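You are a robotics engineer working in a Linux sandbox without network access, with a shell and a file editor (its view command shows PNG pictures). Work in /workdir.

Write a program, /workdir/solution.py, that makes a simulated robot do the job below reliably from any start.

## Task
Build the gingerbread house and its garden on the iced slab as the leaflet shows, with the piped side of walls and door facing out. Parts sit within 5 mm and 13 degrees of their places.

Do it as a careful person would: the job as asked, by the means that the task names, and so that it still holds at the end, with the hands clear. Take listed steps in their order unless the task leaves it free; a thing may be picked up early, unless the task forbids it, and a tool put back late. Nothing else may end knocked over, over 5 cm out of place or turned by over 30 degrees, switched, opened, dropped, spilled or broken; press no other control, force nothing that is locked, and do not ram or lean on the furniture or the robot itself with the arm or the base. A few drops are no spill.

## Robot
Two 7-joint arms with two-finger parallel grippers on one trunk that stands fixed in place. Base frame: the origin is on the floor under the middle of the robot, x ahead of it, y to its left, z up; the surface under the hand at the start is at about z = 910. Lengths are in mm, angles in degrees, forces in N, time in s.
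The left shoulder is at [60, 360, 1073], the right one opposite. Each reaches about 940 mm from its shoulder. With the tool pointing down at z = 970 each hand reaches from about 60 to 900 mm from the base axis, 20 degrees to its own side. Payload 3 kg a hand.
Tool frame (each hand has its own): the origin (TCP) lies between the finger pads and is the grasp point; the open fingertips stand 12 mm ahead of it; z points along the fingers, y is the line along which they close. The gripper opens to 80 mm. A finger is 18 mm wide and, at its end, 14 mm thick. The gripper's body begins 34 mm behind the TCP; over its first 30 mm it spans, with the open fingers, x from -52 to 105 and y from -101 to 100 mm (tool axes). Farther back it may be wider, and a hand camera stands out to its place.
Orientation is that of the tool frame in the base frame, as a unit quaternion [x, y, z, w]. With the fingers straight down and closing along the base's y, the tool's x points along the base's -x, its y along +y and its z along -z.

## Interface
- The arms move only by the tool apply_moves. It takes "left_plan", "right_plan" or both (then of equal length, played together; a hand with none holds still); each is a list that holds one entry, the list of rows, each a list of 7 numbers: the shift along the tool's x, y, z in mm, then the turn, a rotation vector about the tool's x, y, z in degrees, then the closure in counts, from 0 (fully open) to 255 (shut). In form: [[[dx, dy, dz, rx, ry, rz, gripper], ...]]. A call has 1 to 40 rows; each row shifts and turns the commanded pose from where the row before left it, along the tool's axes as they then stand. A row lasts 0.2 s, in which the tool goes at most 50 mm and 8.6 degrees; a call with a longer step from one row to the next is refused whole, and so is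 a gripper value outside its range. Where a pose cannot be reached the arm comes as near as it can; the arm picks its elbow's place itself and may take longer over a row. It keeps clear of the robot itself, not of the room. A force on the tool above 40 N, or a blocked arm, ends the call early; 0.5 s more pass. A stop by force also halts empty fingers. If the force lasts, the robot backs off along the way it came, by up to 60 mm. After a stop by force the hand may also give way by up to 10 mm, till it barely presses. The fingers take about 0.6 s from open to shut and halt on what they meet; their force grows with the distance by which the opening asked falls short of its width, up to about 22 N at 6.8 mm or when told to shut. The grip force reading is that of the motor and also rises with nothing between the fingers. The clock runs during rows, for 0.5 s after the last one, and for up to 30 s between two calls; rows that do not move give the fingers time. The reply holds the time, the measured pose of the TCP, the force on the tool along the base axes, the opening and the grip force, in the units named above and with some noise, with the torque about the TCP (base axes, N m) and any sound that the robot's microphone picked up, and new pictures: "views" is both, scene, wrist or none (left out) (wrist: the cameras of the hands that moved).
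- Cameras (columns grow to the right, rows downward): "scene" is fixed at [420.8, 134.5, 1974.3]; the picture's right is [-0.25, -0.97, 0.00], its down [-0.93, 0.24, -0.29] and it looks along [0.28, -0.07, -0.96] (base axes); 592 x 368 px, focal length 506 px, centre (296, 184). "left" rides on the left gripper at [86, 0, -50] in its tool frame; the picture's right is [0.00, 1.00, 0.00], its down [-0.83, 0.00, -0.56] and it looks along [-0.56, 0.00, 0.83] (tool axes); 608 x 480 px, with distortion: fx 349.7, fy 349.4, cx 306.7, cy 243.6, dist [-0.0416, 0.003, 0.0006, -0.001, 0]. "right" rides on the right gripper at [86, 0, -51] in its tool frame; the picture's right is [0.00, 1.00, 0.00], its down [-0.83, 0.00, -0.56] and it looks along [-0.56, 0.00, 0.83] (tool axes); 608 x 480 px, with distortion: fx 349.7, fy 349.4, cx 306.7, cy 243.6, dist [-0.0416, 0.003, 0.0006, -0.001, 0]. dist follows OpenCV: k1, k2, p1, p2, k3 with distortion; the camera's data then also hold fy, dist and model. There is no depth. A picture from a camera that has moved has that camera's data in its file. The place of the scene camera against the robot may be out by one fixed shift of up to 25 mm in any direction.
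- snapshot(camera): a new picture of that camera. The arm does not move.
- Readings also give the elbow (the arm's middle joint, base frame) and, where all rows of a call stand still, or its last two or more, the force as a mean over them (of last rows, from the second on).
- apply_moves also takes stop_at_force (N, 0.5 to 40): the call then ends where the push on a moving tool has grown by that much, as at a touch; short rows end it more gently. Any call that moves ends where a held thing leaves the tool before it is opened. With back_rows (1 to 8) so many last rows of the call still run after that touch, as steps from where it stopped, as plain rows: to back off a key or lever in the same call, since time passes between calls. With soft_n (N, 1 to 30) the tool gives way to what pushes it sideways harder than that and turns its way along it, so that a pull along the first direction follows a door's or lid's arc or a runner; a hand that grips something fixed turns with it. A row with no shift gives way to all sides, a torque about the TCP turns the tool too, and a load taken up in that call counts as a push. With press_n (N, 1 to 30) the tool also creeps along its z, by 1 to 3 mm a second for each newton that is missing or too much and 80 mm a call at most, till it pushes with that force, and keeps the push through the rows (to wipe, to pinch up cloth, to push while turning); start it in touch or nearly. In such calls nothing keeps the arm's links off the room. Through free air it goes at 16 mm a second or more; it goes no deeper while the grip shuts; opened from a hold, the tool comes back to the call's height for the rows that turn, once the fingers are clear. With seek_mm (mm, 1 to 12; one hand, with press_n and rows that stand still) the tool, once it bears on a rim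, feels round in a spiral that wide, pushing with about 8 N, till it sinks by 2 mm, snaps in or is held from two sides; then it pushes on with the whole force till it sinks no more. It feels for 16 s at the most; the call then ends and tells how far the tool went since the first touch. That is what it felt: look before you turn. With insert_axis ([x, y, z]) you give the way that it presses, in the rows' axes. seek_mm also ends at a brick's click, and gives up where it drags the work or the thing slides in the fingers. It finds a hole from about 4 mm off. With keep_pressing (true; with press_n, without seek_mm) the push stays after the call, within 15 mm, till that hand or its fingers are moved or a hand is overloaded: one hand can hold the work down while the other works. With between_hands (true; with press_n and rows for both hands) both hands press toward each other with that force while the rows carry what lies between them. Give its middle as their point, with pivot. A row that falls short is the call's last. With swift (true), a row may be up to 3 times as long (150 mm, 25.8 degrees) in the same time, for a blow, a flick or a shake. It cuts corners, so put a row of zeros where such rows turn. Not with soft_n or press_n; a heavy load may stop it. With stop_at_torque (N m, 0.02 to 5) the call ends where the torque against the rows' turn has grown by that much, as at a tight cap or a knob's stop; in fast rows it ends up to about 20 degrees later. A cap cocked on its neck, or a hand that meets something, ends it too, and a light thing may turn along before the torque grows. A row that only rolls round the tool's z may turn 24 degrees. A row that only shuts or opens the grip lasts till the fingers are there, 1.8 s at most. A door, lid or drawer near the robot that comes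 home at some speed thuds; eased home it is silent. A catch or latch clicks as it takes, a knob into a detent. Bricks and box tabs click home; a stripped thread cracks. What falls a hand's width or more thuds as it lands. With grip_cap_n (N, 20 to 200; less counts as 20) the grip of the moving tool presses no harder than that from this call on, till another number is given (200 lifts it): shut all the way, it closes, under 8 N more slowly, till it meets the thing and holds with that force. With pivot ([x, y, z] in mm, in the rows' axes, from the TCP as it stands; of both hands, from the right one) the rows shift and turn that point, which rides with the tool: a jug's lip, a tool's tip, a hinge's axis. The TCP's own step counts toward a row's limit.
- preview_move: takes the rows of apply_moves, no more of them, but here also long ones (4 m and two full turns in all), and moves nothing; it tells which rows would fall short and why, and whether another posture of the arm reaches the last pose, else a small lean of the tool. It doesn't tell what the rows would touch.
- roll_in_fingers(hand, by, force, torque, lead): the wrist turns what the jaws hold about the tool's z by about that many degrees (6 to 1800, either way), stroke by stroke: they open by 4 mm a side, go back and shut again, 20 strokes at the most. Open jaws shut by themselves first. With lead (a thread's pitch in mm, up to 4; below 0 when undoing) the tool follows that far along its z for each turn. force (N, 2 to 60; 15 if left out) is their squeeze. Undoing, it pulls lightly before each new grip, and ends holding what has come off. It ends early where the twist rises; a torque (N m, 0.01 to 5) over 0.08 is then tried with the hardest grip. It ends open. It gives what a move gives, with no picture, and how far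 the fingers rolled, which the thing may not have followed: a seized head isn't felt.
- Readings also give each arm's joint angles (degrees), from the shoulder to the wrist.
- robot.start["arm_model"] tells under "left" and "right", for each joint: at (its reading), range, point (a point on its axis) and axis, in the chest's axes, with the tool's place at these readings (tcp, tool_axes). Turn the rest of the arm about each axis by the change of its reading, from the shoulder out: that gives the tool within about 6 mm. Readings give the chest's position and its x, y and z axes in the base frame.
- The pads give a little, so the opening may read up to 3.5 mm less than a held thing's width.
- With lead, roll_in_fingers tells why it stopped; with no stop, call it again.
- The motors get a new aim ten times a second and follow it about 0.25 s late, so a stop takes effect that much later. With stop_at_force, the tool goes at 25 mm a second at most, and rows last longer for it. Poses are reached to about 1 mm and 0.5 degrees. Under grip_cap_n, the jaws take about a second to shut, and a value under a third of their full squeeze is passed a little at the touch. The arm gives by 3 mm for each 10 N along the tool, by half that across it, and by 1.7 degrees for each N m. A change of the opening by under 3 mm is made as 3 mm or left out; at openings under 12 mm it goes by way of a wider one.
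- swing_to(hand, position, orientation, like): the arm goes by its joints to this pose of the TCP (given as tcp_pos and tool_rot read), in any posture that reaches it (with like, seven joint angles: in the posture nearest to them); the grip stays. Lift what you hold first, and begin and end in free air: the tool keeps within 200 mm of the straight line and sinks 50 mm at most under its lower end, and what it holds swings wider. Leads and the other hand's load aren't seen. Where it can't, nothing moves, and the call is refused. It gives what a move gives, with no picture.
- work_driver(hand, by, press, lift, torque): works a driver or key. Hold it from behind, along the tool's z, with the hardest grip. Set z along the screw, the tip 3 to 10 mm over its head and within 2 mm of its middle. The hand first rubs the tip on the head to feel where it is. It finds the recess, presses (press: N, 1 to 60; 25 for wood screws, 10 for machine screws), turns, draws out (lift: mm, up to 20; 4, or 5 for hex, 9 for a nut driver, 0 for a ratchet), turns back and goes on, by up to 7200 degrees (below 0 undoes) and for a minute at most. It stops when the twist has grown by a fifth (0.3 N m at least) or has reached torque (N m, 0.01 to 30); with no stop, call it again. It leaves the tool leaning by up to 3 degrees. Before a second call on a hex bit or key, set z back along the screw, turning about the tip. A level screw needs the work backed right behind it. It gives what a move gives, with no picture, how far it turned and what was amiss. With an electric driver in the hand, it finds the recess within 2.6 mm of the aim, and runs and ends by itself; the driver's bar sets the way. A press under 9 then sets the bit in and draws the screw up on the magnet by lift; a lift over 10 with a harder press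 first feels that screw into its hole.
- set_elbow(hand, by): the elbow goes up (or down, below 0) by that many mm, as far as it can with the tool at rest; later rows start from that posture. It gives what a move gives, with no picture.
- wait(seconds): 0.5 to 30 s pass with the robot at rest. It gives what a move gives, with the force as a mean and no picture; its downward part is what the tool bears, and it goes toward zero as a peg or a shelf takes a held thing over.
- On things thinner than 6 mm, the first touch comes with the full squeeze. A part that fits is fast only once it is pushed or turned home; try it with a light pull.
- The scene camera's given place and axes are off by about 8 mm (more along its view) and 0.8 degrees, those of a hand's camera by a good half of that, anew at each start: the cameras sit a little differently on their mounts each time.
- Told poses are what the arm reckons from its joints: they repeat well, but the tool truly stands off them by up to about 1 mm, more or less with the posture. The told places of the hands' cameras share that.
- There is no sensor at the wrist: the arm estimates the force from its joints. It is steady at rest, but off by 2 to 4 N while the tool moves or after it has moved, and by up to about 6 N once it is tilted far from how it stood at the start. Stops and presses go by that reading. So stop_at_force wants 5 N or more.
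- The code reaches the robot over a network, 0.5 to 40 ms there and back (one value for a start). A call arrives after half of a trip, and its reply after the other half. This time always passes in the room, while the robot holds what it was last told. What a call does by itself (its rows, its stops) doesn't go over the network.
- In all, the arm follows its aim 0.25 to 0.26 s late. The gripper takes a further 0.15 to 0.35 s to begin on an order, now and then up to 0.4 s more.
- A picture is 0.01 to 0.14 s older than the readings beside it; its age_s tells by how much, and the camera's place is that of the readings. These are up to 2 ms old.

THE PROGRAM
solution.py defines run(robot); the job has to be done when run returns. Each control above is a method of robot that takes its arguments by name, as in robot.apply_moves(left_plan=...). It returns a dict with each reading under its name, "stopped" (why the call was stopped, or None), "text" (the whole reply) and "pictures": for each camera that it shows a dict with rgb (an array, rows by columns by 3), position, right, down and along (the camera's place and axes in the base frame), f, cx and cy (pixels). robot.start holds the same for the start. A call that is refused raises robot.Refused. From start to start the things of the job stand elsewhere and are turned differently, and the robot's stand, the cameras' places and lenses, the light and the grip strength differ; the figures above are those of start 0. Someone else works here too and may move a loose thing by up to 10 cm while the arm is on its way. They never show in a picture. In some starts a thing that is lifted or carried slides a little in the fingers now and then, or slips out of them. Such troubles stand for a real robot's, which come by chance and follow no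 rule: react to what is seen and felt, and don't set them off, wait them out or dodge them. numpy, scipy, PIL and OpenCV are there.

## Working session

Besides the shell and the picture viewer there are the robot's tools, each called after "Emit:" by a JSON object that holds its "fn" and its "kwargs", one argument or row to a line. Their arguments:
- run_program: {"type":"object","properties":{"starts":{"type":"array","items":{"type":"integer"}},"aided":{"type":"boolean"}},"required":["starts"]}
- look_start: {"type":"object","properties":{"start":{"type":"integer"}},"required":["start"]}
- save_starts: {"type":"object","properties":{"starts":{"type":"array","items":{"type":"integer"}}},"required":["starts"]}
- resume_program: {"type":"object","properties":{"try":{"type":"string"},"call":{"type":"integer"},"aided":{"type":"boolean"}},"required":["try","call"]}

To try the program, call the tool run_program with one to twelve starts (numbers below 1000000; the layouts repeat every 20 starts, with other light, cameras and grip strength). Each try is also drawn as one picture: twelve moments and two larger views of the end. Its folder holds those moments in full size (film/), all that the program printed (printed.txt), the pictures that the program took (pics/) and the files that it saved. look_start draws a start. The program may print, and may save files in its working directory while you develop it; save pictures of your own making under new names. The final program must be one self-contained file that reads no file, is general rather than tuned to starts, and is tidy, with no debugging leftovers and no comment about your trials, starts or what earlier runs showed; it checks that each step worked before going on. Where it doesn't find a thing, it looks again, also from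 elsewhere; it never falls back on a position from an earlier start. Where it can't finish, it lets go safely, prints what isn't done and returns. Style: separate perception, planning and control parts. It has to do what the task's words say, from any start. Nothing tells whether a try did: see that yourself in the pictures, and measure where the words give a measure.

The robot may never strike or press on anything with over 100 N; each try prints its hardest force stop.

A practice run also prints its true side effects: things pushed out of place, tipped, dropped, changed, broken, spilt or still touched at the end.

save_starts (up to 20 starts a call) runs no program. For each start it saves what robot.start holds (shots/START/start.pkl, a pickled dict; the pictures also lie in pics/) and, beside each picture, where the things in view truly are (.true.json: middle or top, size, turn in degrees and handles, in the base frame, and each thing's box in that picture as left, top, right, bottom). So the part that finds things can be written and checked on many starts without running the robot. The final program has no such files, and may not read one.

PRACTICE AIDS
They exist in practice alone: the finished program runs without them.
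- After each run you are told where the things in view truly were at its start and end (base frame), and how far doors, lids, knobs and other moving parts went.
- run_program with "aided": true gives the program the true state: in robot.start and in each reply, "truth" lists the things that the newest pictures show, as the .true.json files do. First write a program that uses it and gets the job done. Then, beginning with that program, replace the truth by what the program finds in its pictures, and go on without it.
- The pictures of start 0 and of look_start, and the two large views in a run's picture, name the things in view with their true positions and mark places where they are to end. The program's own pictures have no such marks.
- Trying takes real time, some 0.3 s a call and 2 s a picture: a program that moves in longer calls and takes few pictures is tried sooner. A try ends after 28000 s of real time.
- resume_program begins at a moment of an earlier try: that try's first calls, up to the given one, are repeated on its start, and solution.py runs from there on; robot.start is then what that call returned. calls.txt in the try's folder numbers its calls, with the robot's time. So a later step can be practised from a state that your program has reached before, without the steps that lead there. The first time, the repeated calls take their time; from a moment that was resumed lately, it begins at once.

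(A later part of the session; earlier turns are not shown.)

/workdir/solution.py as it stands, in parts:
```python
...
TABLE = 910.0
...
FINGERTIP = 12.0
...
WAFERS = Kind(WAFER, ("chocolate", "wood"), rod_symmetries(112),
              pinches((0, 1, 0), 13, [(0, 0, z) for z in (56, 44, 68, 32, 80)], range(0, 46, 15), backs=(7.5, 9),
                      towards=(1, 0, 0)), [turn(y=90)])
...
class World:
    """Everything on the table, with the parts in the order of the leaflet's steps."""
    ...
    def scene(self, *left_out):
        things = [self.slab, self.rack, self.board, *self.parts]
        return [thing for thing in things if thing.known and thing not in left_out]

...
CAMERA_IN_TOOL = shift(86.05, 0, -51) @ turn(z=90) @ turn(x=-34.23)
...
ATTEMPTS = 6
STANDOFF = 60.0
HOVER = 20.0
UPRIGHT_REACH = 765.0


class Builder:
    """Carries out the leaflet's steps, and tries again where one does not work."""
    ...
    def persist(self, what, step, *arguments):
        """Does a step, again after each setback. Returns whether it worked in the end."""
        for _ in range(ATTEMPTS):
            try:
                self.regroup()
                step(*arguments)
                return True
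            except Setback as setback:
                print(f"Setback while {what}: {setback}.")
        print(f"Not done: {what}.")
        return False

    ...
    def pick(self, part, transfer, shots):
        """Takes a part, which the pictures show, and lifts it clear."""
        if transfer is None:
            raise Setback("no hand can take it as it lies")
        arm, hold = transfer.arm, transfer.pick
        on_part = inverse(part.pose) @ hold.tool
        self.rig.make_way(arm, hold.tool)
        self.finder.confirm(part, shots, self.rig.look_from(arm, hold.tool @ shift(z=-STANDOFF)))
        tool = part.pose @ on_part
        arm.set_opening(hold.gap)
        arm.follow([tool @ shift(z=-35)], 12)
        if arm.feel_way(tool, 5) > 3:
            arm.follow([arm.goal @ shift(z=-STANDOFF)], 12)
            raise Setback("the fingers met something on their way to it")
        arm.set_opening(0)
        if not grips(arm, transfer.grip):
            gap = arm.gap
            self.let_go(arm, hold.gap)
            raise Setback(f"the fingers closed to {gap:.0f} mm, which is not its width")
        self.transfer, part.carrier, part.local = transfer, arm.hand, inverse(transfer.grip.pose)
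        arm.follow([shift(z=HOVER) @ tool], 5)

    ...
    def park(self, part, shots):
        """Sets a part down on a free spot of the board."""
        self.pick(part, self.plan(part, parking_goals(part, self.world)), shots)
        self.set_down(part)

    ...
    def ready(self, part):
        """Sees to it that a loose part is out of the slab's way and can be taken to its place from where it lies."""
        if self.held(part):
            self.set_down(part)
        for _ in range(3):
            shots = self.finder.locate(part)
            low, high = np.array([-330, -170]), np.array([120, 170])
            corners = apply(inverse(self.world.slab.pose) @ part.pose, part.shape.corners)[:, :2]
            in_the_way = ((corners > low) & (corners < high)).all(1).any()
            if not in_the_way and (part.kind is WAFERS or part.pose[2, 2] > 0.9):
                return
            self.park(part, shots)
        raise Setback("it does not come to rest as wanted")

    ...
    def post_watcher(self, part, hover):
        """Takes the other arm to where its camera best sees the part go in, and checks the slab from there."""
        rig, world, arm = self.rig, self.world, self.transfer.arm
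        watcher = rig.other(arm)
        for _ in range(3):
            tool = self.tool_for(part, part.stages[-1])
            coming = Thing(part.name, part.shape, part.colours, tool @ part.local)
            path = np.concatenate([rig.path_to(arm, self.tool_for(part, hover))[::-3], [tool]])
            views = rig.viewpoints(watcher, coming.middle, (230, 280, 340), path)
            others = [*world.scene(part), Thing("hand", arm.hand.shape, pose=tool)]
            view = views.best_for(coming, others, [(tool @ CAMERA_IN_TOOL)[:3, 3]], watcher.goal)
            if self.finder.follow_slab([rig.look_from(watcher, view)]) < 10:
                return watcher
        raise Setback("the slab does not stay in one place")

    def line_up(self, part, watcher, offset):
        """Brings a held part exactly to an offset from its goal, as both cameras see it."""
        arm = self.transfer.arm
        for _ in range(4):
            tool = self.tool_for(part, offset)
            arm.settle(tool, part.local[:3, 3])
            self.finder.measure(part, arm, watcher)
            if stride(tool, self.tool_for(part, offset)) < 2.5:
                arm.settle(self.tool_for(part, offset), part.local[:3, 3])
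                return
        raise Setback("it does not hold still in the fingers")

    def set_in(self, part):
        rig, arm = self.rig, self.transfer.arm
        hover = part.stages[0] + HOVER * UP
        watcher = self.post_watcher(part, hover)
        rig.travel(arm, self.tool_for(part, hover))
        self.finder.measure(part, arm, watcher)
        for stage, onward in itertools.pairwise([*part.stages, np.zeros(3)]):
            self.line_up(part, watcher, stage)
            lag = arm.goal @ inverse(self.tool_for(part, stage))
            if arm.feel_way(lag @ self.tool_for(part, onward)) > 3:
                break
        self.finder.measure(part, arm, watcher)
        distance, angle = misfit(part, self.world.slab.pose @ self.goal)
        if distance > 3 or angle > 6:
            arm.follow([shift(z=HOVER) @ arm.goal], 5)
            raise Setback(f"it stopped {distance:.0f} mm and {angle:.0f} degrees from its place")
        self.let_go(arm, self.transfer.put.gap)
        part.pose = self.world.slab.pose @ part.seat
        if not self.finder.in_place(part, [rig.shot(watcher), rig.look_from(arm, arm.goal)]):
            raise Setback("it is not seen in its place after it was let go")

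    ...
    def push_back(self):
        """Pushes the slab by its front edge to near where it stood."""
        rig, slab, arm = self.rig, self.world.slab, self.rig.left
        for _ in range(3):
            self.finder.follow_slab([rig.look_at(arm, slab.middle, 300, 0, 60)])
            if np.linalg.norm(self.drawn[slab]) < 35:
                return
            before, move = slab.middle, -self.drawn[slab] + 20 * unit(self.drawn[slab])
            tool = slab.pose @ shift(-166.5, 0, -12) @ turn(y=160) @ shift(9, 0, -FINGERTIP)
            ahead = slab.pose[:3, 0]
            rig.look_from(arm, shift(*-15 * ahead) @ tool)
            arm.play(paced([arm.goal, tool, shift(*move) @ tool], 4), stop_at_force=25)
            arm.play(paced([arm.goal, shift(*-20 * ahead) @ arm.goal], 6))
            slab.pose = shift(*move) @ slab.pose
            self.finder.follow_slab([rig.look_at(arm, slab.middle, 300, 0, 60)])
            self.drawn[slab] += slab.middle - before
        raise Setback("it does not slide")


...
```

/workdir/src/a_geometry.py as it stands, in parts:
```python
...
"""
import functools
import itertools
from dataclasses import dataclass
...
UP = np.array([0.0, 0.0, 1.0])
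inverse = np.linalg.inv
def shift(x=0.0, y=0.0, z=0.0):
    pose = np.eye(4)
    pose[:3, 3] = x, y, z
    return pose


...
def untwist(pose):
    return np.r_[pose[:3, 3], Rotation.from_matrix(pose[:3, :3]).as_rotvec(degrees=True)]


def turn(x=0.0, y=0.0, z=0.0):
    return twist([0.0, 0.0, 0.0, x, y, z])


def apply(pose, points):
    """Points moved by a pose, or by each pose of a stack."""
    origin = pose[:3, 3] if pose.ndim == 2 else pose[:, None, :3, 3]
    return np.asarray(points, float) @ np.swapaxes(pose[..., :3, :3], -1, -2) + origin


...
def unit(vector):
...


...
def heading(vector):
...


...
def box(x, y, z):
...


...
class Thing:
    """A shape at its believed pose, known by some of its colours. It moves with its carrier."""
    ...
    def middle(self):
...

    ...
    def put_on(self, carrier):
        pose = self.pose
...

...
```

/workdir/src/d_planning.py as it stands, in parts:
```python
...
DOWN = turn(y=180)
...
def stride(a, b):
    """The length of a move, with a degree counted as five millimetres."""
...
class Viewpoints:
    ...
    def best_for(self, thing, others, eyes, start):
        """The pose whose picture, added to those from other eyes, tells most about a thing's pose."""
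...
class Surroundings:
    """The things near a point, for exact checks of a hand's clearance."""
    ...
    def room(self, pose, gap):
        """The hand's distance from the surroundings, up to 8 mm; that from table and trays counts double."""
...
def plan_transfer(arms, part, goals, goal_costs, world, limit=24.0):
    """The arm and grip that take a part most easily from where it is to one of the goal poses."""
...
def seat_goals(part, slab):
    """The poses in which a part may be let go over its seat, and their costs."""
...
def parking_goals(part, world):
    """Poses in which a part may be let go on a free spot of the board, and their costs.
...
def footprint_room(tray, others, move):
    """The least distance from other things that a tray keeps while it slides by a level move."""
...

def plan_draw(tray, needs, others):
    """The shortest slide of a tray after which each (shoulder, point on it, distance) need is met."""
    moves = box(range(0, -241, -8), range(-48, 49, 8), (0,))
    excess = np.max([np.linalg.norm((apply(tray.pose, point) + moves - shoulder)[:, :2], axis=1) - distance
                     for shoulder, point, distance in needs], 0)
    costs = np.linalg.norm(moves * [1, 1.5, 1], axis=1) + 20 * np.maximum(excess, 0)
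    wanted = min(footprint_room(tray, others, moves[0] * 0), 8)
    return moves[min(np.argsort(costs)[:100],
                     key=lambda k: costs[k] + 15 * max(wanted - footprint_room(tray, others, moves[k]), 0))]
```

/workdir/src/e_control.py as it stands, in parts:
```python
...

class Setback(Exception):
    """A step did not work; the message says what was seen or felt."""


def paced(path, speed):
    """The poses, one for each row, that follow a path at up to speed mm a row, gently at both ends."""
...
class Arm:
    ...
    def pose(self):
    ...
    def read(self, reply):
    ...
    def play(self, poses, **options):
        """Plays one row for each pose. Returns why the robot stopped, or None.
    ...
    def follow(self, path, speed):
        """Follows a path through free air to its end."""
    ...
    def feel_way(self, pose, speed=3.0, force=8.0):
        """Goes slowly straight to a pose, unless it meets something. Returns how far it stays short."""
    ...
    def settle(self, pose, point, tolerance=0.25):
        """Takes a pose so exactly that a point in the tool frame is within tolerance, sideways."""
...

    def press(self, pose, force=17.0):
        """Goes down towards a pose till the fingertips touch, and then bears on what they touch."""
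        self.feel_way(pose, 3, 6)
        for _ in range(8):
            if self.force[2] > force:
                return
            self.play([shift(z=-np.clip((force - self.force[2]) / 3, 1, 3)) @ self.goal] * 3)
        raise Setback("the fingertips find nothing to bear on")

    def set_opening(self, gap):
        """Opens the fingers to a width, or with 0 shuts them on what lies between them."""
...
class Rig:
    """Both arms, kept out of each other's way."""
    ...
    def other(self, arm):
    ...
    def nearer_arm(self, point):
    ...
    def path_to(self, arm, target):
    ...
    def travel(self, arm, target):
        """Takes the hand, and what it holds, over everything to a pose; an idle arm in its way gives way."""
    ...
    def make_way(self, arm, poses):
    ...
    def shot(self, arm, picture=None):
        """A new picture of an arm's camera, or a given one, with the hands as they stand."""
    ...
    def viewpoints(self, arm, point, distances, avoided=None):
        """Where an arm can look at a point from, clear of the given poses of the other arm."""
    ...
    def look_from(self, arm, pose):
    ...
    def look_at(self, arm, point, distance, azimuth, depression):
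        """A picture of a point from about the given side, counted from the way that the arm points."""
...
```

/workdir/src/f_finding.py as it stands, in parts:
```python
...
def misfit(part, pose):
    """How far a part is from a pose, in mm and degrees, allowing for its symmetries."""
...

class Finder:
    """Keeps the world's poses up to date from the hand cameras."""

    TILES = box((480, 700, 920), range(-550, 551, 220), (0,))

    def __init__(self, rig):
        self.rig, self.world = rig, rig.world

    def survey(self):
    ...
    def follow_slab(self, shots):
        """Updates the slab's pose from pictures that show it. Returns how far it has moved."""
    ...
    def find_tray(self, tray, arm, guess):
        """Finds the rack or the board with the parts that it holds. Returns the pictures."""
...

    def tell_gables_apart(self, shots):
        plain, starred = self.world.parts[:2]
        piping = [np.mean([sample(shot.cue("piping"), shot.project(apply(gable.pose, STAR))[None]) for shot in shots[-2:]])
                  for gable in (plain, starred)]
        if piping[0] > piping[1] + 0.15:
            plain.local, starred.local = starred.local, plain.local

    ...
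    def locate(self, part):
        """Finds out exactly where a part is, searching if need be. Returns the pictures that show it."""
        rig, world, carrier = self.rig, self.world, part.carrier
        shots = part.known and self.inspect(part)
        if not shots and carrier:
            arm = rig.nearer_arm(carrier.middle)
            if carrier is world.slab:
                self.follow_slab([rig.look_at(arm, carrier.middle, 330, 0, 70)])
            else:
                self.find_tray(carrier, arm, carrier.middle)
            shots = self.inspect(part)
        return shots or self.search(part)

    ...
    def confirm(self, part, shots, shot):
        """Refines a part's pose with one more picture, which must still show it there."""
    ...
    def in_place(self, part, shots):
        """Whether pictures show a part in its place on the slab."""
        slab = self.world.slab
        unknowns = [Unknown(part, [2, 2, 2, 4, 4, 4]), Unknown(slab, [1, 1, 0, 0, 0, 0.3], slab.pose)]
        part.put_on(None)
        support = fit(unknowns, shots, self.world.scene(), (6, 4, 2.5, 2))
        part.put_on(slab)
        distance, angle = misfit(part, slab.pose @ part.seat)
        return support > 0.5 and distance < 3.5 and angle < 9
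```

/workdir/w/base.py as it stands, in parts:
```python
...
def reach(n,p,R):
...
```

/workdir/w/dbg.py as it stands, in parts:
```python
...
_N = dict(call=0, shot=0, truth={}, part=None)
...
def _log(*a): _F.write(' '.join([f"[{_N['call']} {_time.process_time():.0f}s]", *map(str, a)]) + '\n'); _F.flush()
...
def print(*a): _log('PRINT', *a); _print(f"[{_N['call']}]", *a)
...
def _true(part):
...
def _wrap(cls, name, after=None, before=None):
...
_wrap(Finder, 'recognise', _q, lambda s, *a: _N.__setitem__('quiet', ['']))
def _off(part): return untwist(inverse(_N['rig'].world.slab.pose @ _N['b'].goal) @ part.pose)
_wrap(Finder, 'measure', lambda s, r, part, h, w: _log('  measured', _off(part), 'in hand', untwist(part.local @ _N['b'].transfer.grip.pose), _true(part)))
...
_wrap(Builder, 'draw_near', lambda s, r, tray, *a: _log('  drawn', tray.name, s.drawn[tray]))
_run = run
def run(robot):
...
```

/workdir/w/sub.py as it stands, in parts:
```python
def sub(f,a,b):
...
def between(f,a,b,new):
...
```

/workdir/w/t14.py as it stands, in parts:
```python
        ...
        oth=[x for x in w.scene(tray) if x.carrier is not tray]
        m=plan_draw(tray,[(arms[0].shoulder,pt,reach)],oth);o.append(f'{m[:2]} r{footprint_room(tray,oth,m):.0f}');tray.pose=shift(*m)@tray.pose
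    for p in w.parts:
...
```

```bash
cd /workdir; cp -r src src_ctx3; cat > src/g_job.py <<'E'


# --------------------------------------------------------------------------------------------
# Control: taking, carrying and setting in parts, and sliding the slab and the rack
# --------------------------------------------------------------------------------------------

STANDOFF = 60.0
HOVER = 20.0


def persist(what, attempts, step, *arguments):
    """Does a step, again after each setback. Returns whether it worked in the end."""
    for _ in range(attempts):
        try:
            step(*arguments)
            return True
        except Setback as setback:
            print(f"Setback ({what}): {setback}.")
    return False


class Carry:
    """One part on its way in one hand, as a planned transfer has it."""

    def __init__(self, finder, part, transfer):
        self.finder, self.rig, self.world, self.part = finder, finder.rig, finder.world, part
        self.arm, self.grip, self.source, self.target = transfer.arm, transfer.grip, transfer.pick, transfer.put

    @property
    def gripping(self):
        return self.arm.closure == 255 and -4.5 < self.arm.gap - self.grip.width < 2.5

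    def still_held(self):
        """Whether the part is still in the fingers; if it has slipped out, it is taken to lie below them."""
        part = self.part
        if part.carrier is self.arm.hand:
            self.arm.play([self.arm.goal] * 3)
            if not self.gripping:
                part.put_on(None)
                part.pose = shift(z=TABLE + 20 - part.middle[2]) @ part.pose
        return part.carrier is self.arm.hand

    def pick(self, shots):
        """Takes the part, which the pictures show, and lifts it clear."""
        part, arm, hold = self.part, self.arm, self.source
        on_part = inverse(part.pose) @ hold.tool
        self.rig.make_way(arm, hold.tool)
        self.finder.confirm(part, shots, self.rig.look_from(arm, hold.tool @ shift(z=-STANDOFF)))
        hold.tool = part.pose @ on_part
        hold.part = hold.tool @ inverse(self.grip.pose)
        arm.set_opening(hold.gap)
        arm.follow([hold.tool @ shift(z=-35)], 12)
        if arm.feel_way(hold.tool, 5) > 3:
            arm.back_off()
            raise Setback("the fingers met something on their way to it")
        arm.set_opening(0)
        if not self.gripping:
            gap = arm.gap
            self.let_go(hold.gap)
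            raise Setback(f"the fingers closed to {gap:.0f} mm, which is not its width")
        part.carrier, part.local = arm.hand, inverse(self.grip.pose)
        arm.follow([shift(z=HOVER) @ hold.tool], 5)

    def let_go(self, gap):
        self.arm.set_opening(gap)
        if self.part.carrier is self.arm.hand:
            self.part.put_on(None)
        self.arm.back_off()

    def set_down(self, hold):
        """Lowers the part to a pose, or till it meets something, and lets go."""
        tool = hold.part @ inverse(self.part.local)
        self.rig.travel(self.arm, shift(z=HOVER) @ tool)
        self.arm.feel_way(tool, 4)
        self.let_go(hold.gap)

    def put_back(self):
        if self.still_held():
            self.set_down(self.source)


class Insertion(Carry):
    """A carry to a part's seat, guided by the holder's camera and the other hand's."""

    def __init__(self, finder, part, transfer):
        super().__init__(finder, part, transfer)
        self.watcher = self.rig.other(self.arm)
        self.goal = inverse(self.world.slab.pose) @ self.target.part

    def tool_for(self, offset):
        """The tool's pose that holds the part at an offset from its goal on the slab."""
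        return self.world.slab.pose @ shift(*offset) @ self.goal @ inverse(self.part.local)

    def measure(self, doubt=1.0):
        self.finder.measure(self.part, self.grip, self.arm, self.watcher, doubt)

    def post_watcher(self, hover):
        """Takes the other arm to where its camera best sees the part go in, and checks the slab from there."""
        rig, part = self.rig, self.part
        for _ in range(3):
            tool = self.tool_for(part.stages[-1])
            coming = Thing(part.name, part.shape, part.colours, tool @ part.local)
            path = np.concatenate([rig.path_to(self.arm, self.tool_for(hover))[::-3], [tool]])
            views = rig.viewpoints(self.watcher, coming.middle, (230, 280, 340), path)
            others = [*self.world.scene(part), Thing("hand", self.arm.hand.shape, pose=tool)]
            view = views.best_for(coming, others, [(tool @ CAMERA_IN_TOOL)[:3, 3]], self.watcher.goal)
            if self.finder.follow_slab([rig.look_from(self.watcher, view)]) < 10:
                return
        raise Setback("the slab does not stay in one place")

    def line_up(self, offset):
        """Brings the part exactly to an offset from its goal, as both cameras see it."""
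        around = Surroundings(self.world.scene(self.part), self.part.middle, self.world.backdrop)
        for _ in range(4):
            if around.room(self.tool_for((0, 0, 0)), self.target.gap) < 0:
                raise Setback("it has slid so far in the fingers that the hand has no room")
            tool = self.tool_for(offset)
            self.arm.settle(tool, self.part.local[:3, 3])
            self.measure()
            if stride(tool, self.tool_for(offset)) < 2.5:
                self.arm.settle(self.tool_for(offset), self.part.local[:3, 3])
                return
        raise Setback("it does not hold still in the fingers")

    def lower(self):
        """Takes the part over its seat and down into it."""
        part, arm = self.part, self.arm
        if not self.still_held():
            return
        hover = part.stages[0] + HOVER * UP
        self.post_watcher(hover)
        self.rig.travel(arm, self.tool_for(hover))
        self.measure(3.0)
        for stage, onward in itertools.pairwise([*part.stages, np.zeros(3)]):
            self.line_up(stage)
            if arm.feel_way(self.tool_for(onward)) > 3:
                break
        self.measure()
        distance, angle = misfit(part, self.world.slab.pose @ self.goal)
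        if distance > 3 or angle > 6:
            arm.follow([shift(z=HOVER) @ arm.goal], 5)
            raise Setback(f"it stopped {distance:.0f} mm and {angle:.0f} degrees from its place")

    def set_in(self):
        part = self.part
        lowered = persist(f"lowering the {part.name}", 2, self.lower)
        if not self.still_held():
            raise Setback("it slipped out of the fingers")
        if not lowered:
            raise Setback("it does not go in as it is held")
        self.let_go(self.target.gap)
        part.pose = self.world.slab.pose @ part.seat
        if not self.finder.in_place(part, [self.rig.shot(self.watcher), self.rig.look_from(self.arm, self.arm.goal)]):
            raise Setback("it is not seen in its place after it was let go")


class Slider:
    """Slides the slab or the rack over the table with the left hand, and keeps count of how far."""

    def __init__(self, finder, tray):
        self.finder, self.rig, self.world, self.tray = finder, finder.rig, finder.world, tray
        self.arm, self.moved = self.rig.left, np.zeros(3)

    def relocate(self, move):
        """Finds the tray again after it was meant to slide by a move."""
        tray, before = self.tray, self.tray.middle
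        tray.pose = shift(*move) @ tray.pose
        self.finder.refind(tray, self.arm)
        self.moved += tray.middle - before

    def draw_near(self, farthest, reach, handle):
        """Draws the tray, under two fingertips on a handle point, till its farthest point is within reach."""
        tray, arm = self.tray, self.arm
        for _ in range(3):
            others = [thing for thing in self.world.scene(tray) if thing.carrier is not tray]
            move = plan_draw(tray, arm.shoulder, farthest, reach, others)
            if np.linalg.norm(move) < 15:
                return
            tool = tray.pose @ shift(*handle) @ DOWN @ shift(z=-FINGERTIP)
            self.rig.make_way(arm, shift(*move) @ tool)
            self.rig.look_from(arm, shift(z=HOVER) @ tool)
            arm.press(shift(z=-4) @ tool)
            arm.play(paced([arm.goal, shift(*move + 6 * unit(move)) @ arm.goal], 6))
            arm.play(paced([arm.goal, shift(z=HOVER + 10) @ arm.goal], 10))
            self.relocate(move)

    def push_back(self):
        """Pushes the slab by its front edge to near where it stood."""
        slab, arm = self.tray, self.arm
        for _ in range(3):
            if np.linalg.norm(self.moved) < 35:
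                return
            move = 20 * unit(self.moved) - self.moved
            tool = slab.pose @ shift(-166.5, 0, -12) @ turn(y=160) @ shift(9, 0, -FINGERTIP)
            ahead = slab.pose[:3, 0]
            self.rig.look_from(arm, shift(*-15 * ahead) @ tool)
            arm.play(paced([arm.goal, tool, shift(*move) @ tool], 4), stop_at_force=25)
            arm.play(paced([arm.goal, shift(*-20 * ahead) @ arm.goal], 6))
            self.relocate(move)
        raise Setback("it does not slide")


# --------------------------------------------------------------------------------------------
# The job
# --------------------------------------------------------------------------------------------


class Builder:
    """Carries out the leaflet's steps in their order, and tries again where one does not work."""

    def __init__(self, robot):
        self.world = World()
        self.rig = Rig(robot, self.world)
        self.finder = Finder(self.rig)

    def steps(self):
        world = self.world
        slab, rack = Slider(self.finder, world.slab), Slider(self.finder, world.rack)
        return [("look round", self.finder.survey),
                *[(f"ready the {part.name}", self.ready, part) for part in world.parts if part.home is None],
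                ("draw the slab near", slab.draw_near, (42, 0, 0), 765, (-128, 0, 0)),
                ("draw the rack near", rack.draw_near, (0, 0, 0), 780, (-215, -135, 8)),
                *[(f"set in the {part.name}", self.install, part) for part in world.parts],
                ("check all parts", self.review),
                ("push the slab back", slab.push_back)]

    def build(self):
        steps = self.steps()
        while steps and persist(steps[0][0], 6, *steps[0][1:]):
            steps.pop(0)
        for arm in self.rig.arms:
            persist(f"take the {arm.side} hand away", 3, self.rig.withdraw, arm)
        print("Not done: " + "; ".join(step[0] for step in steps) + "." if steps else "The house and its garden stand.")

    @contextlib.contextmanager
    def holding(self, carry, shots):
        """Picks a part up, and puts it back if it is still in the hand afterwards."""
        try:
            carry.pick(shots)
            yield
        finally:
            persist(f"put the {carry.part.name} back", 3, carry.put_back)

    def plan(self, part, goals):
        return plan_transfer(self.rig.arms, part, *goals, self.world)

    def park(self, part, shots):
        """Sets a part down on a free spot of the board."""
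        transfer = self.plan(part, parking_goals(part, self.world))
        if transfer is None:
            raise Setback("no hand can take it as it lies")
        carry = Carry(self.finder, part, transfer)
        with self.holding(carry, shots):
            carry.set_down(carry.target)

    def ready(self, part):
        """Sees to it that a loose part is out of the slab's way and, if it is a gumdrop, on its foot."""
        for _ in range(3):
            shots = self.finder.locate(part)
            corners = apply(inverse(self.world.slab.pose) @ part.pose, part.shape.corners)[:, :2]
            in_the_way = ((corners > (-330, -170)) & (corners < (120, 170))).all(1).any()
            if not in_the_way and (part.kind is WAFERS or part.pose[2, 2] > 0.9):
                return
            self.park(part, shots)
        raise Setback("it does not come to rest as wanted")

    def install(self, part):
        """Brings a part to its seat from wherever it is, by way of the board if it has to be turned over."""
        slab = self.world.slab
        for _ in range(3):
            shots = self.finder.locate(part)
            if seated(part, slab):
                part.put_on(slab)
                return
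            transfer = self.plan(part, seat_goals(part, slab))
            if transfer:
                insertion = Insertion(self.finder, part, transfer)
                with self.holding(insertion, shots):
                    insertion.set_in()
                return
            self.park(part, shots)
        raise Setback("no hand can take it to its place")

    def review(self):
        """Looks at the finished work from all round, and sets in again what is out of place."""
        slab = self.world.slab
        shots = [self.rig.look_at(arm, slab.middle + 20 * UP, 280, *side)
                 for arm in self.rig.arms for side in ((-50, 50), (0, 45), (50, 50))]
        self.finder.follow_slab(shots)
        for part in self.world.parts:
            if not self.finder.in_place(part, shots):
                self.install(part)


def run(robot):
    Builder(robot).build()
E
cd w; python - <<'E'
from sub import *
sub('a_geometry.py','import functools\n','import contextlib\nimport functools\n')
between('d_planning.py','def plan_draw(',None,'''def plan_draw(tray, shoulder, point, reach, others):
    """The shortest slide of a tray, clear of other things, that brings a point on it within reach of a shoulder."""
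    moves = box(range(0, -241, -8), range(-48, 49, 8), (0,))
    excess = np.linalg.norm((apply(tray.pose, point) + moves - shoulder)[:, :2], axis=1) - reach
    costs = np.linalg.norm(moves * [1, 1.5, 1], axis=1) + 20 * np.maximum(excess, 0)
    wanted = min(footprint_room(tray, others, np.zeros(3)), 8)
    return moves[min(np.argsort(costs)[:100],
                     key=lambda k: costs[k] + 15 * max(wanted - footprint_room(tray, others, moves[k]), 0))]


''')
sub('e_control.py','    def press(self','''    def back_off(self):
        """Draws the fingers straight back from what lies between them."""
        self.follow([self.goal @ shift(z=-STANDOFF)], 10)

    def press(self''')
sub('e_control.py','\n\nclass Setback','\nSTANDOFF = 60.0\nHOVER = 20.0\n\n\nclass Setback')
sub('g_job.py','STANDOFF = 60.0\nHOVER = 20.0\n\n\n','\n')
sub('f_finding.py','''class Finder:''','''def seated(part, slab):
    distance, angle = misfit(part, slab.pose @ part.seat)
    return distance < 3.5 and angle < 9


class Finder:''')
sub('f_finding.py','''        distance, angle = misfit(part, slab.pose @ part.seat)
        return support > 0.5 and distance < 3.5 and angle < 9''','''        return support > 0.5 and seated(part, slab)
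''')
sub('f_finding.py','''            arm = rig.nearer_arm(carrier.middle)
            if carrier is world.slab:
                self.follow_slab([rig.look_at(arm, carrier.middle, 330, 0, 70)])
            else:
                self.find_tray(carrier, arm, carrier.middle)
''','''            self.refind(carrier, self.rig.nearer_arm(carrier.middle))
''')
sub('f_finding.py','rig, world, carrier = self.rig, self.world, part.carrier','carrier = part.carrier')
sub('f_finding.py','    def tell_gables_apart(','''    def refind(self, tray, arm):
        """Updates the pose of the slab, the rack or the board."""
        if tray is self.world.slab:
            self.follow_slab([self.rig.look_at(arm, tray.middle, 300, 0, 65)])
        else:
            self.find_tray(tray, arm, tray.middle)

    def tell_gables_apart(''')
s=open('dbg.py').read()
i=s.index('def _off(part)');j=s.index('_run = run')
s=s[:i]+'''_wrap(Insertion, 'measure', lambda s, r, *a: _log('  measured', untwist(inverse(s.world.slab.pose @ s.goal) @ s.part.pose), 'in hand', untwist(s.part.local @ s.grip.pose), _true(s.part)))
_wrap(Finder, 'in_place', lambda s, r, part, shots: _log('  IN PLACE', part.name, r, np.array(misfit(part, s.world.slab.pose @ part.seat)), apply(part.local, part.shape.middle) - apply(part.seat, part.shape.middle), _true(part)))
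_wrap(Arm, 'feel_way', lambda s, r, *a, **k: _log('  feel', s.side, f'short {r:.1f}', s.force))
_wrap(Arm, 'play', lambda s, r, poses, **k: _M.write(f"{_N['call']} {s.side} {len(poses)} {untwist(inverse(poses[-1]) @ s.pose) if poses else None} {s.pose[:3, 3]} {s.force} {s.gap} {r}\\n"))
_M = open('moves.txt', 'w', buffering=1)
_wrap(Arm, 'press', lambda s, r, *a, **k: _log('  press', s.side, s.force, s.pose[:3, 3]))
_wrap(Arm, 'set_opening', lambda s, r, gap: gap != 80 and _log('  opening', s.side, gap, s.gap))
_wrap(Builder, 'plan', lambda s, t, part, goals: _log('  plan', part.name, *((t.arm.side, np.array([t.grip.cost, t.pick.cost, t.put.cost]), t.pick.gap, t.put.gap, t.grip.pose[:3, 3], t.put.tool[:3, 2]) if t else ('NONE',))))
_wrap(Slider, 'relocate', lambda s, r, move: _log('  slid', s.tray.name, move, s.moved, heading(s.tray.pose[:3, 0])))
_persist = persist
def persist(what, attempts, step, *a):
    if attempts < 6: return _persist(what, attempts, step, *a)
    _log('=====', what)
    if not _persist(what, 4, step, *a): print('FAILED', what)
    return True
'''+s[j:]
open('dbg.py','w').write(s)
s=open('t14.py').read().replace('plan_draw(tray,[(arms[0].shoulder,pt,reach)],oth)','plan_draw(tray,arms[0].shoulder,pt,reach,oth)');open('t14.py','w').write(s)
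E
./build.sh dbg; cat fake.py | head -60; python t14.py 0 5; python -m pyflakes ../solution.py 2>&1 | head
```

```text
1932 solution.py
"kinematic stand-in that returns the start pictures; only to shake out errors"
import sys,pickle,numpy as np,os
sys.path.insert(0,'/workdir');os.makedirs('/tmp/fk',exist_ok=True);os.chdir('/tmp/fk')
import solution as S
from scipy.spatial.transform import Rotation as R
class F:
    class Refused(Exception): pass
    def __init__(s,i):
        s.start=pickle.load(open(f'/workdir/shots/{i}/start.pkl','rb'));s.st=dict(s.start);s.P={}
        for n in('left','right'):
            p=S.shift(*s.st[n+'_tcp_pos']);p[:3,:3]=R.from_quat(s.st[n+'_tool_rot']).as_matrix();s.P[n]=p
    def apply_moves(s,**k):
        for n in('left','right'):
            for r in k.get(n+'_plan',[[]])[0]:
                assert np.linalg.norm(r[:3])<=50 and np.linalg.norm(r[3:6])<=8.6,r
                s.P[n]=s.P[n]@S.twist(np.array(r[:6]));s.st[n+'_finger_gap']=80*(1-r[6]/255)
            s.st[n+'_tcp_pos']=s.P[n][:3,3];s.st[n+'_tool_rot']=R.from_matrix(s.P[n][:3,:3]).as_quat()
            if n+'_plan' in k: print('   move',n,len(k[n+'_plan'][0]),s.P[n][:3,3].round(),s.P[n][:3,2])
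        s.st['text']='';return s.st
    def snapshot(s,camera): return s.start
S.EdgeMatch.matched=property(lambda s:s.expected)
S.run(F(int(sys.argv[1])))
0 park r9.6 [-8.  8.] r16 [0. 0.] r20 l1.6 l0.0 l0.0 l0.0 r0.0 l4.2 r1.9 r4.7 r8.9 l0.2 l1.1 r7.7 r7.7 r5.8 l0.2 l1.0 r0.1 r0.0 24s
5 park r8.2 [-8.  0.] r30 [0. 0.] r30 l1.4 l0.0 l0.0 l0.0 r0.0 l4.3 r1.9 r5.0 r7.4 l2.9 l1.1 r7.7 r7.7 r5.8 l0.2 l1.0 r0.1 r0.0 20s
python3.13: No module named pyflakes
```

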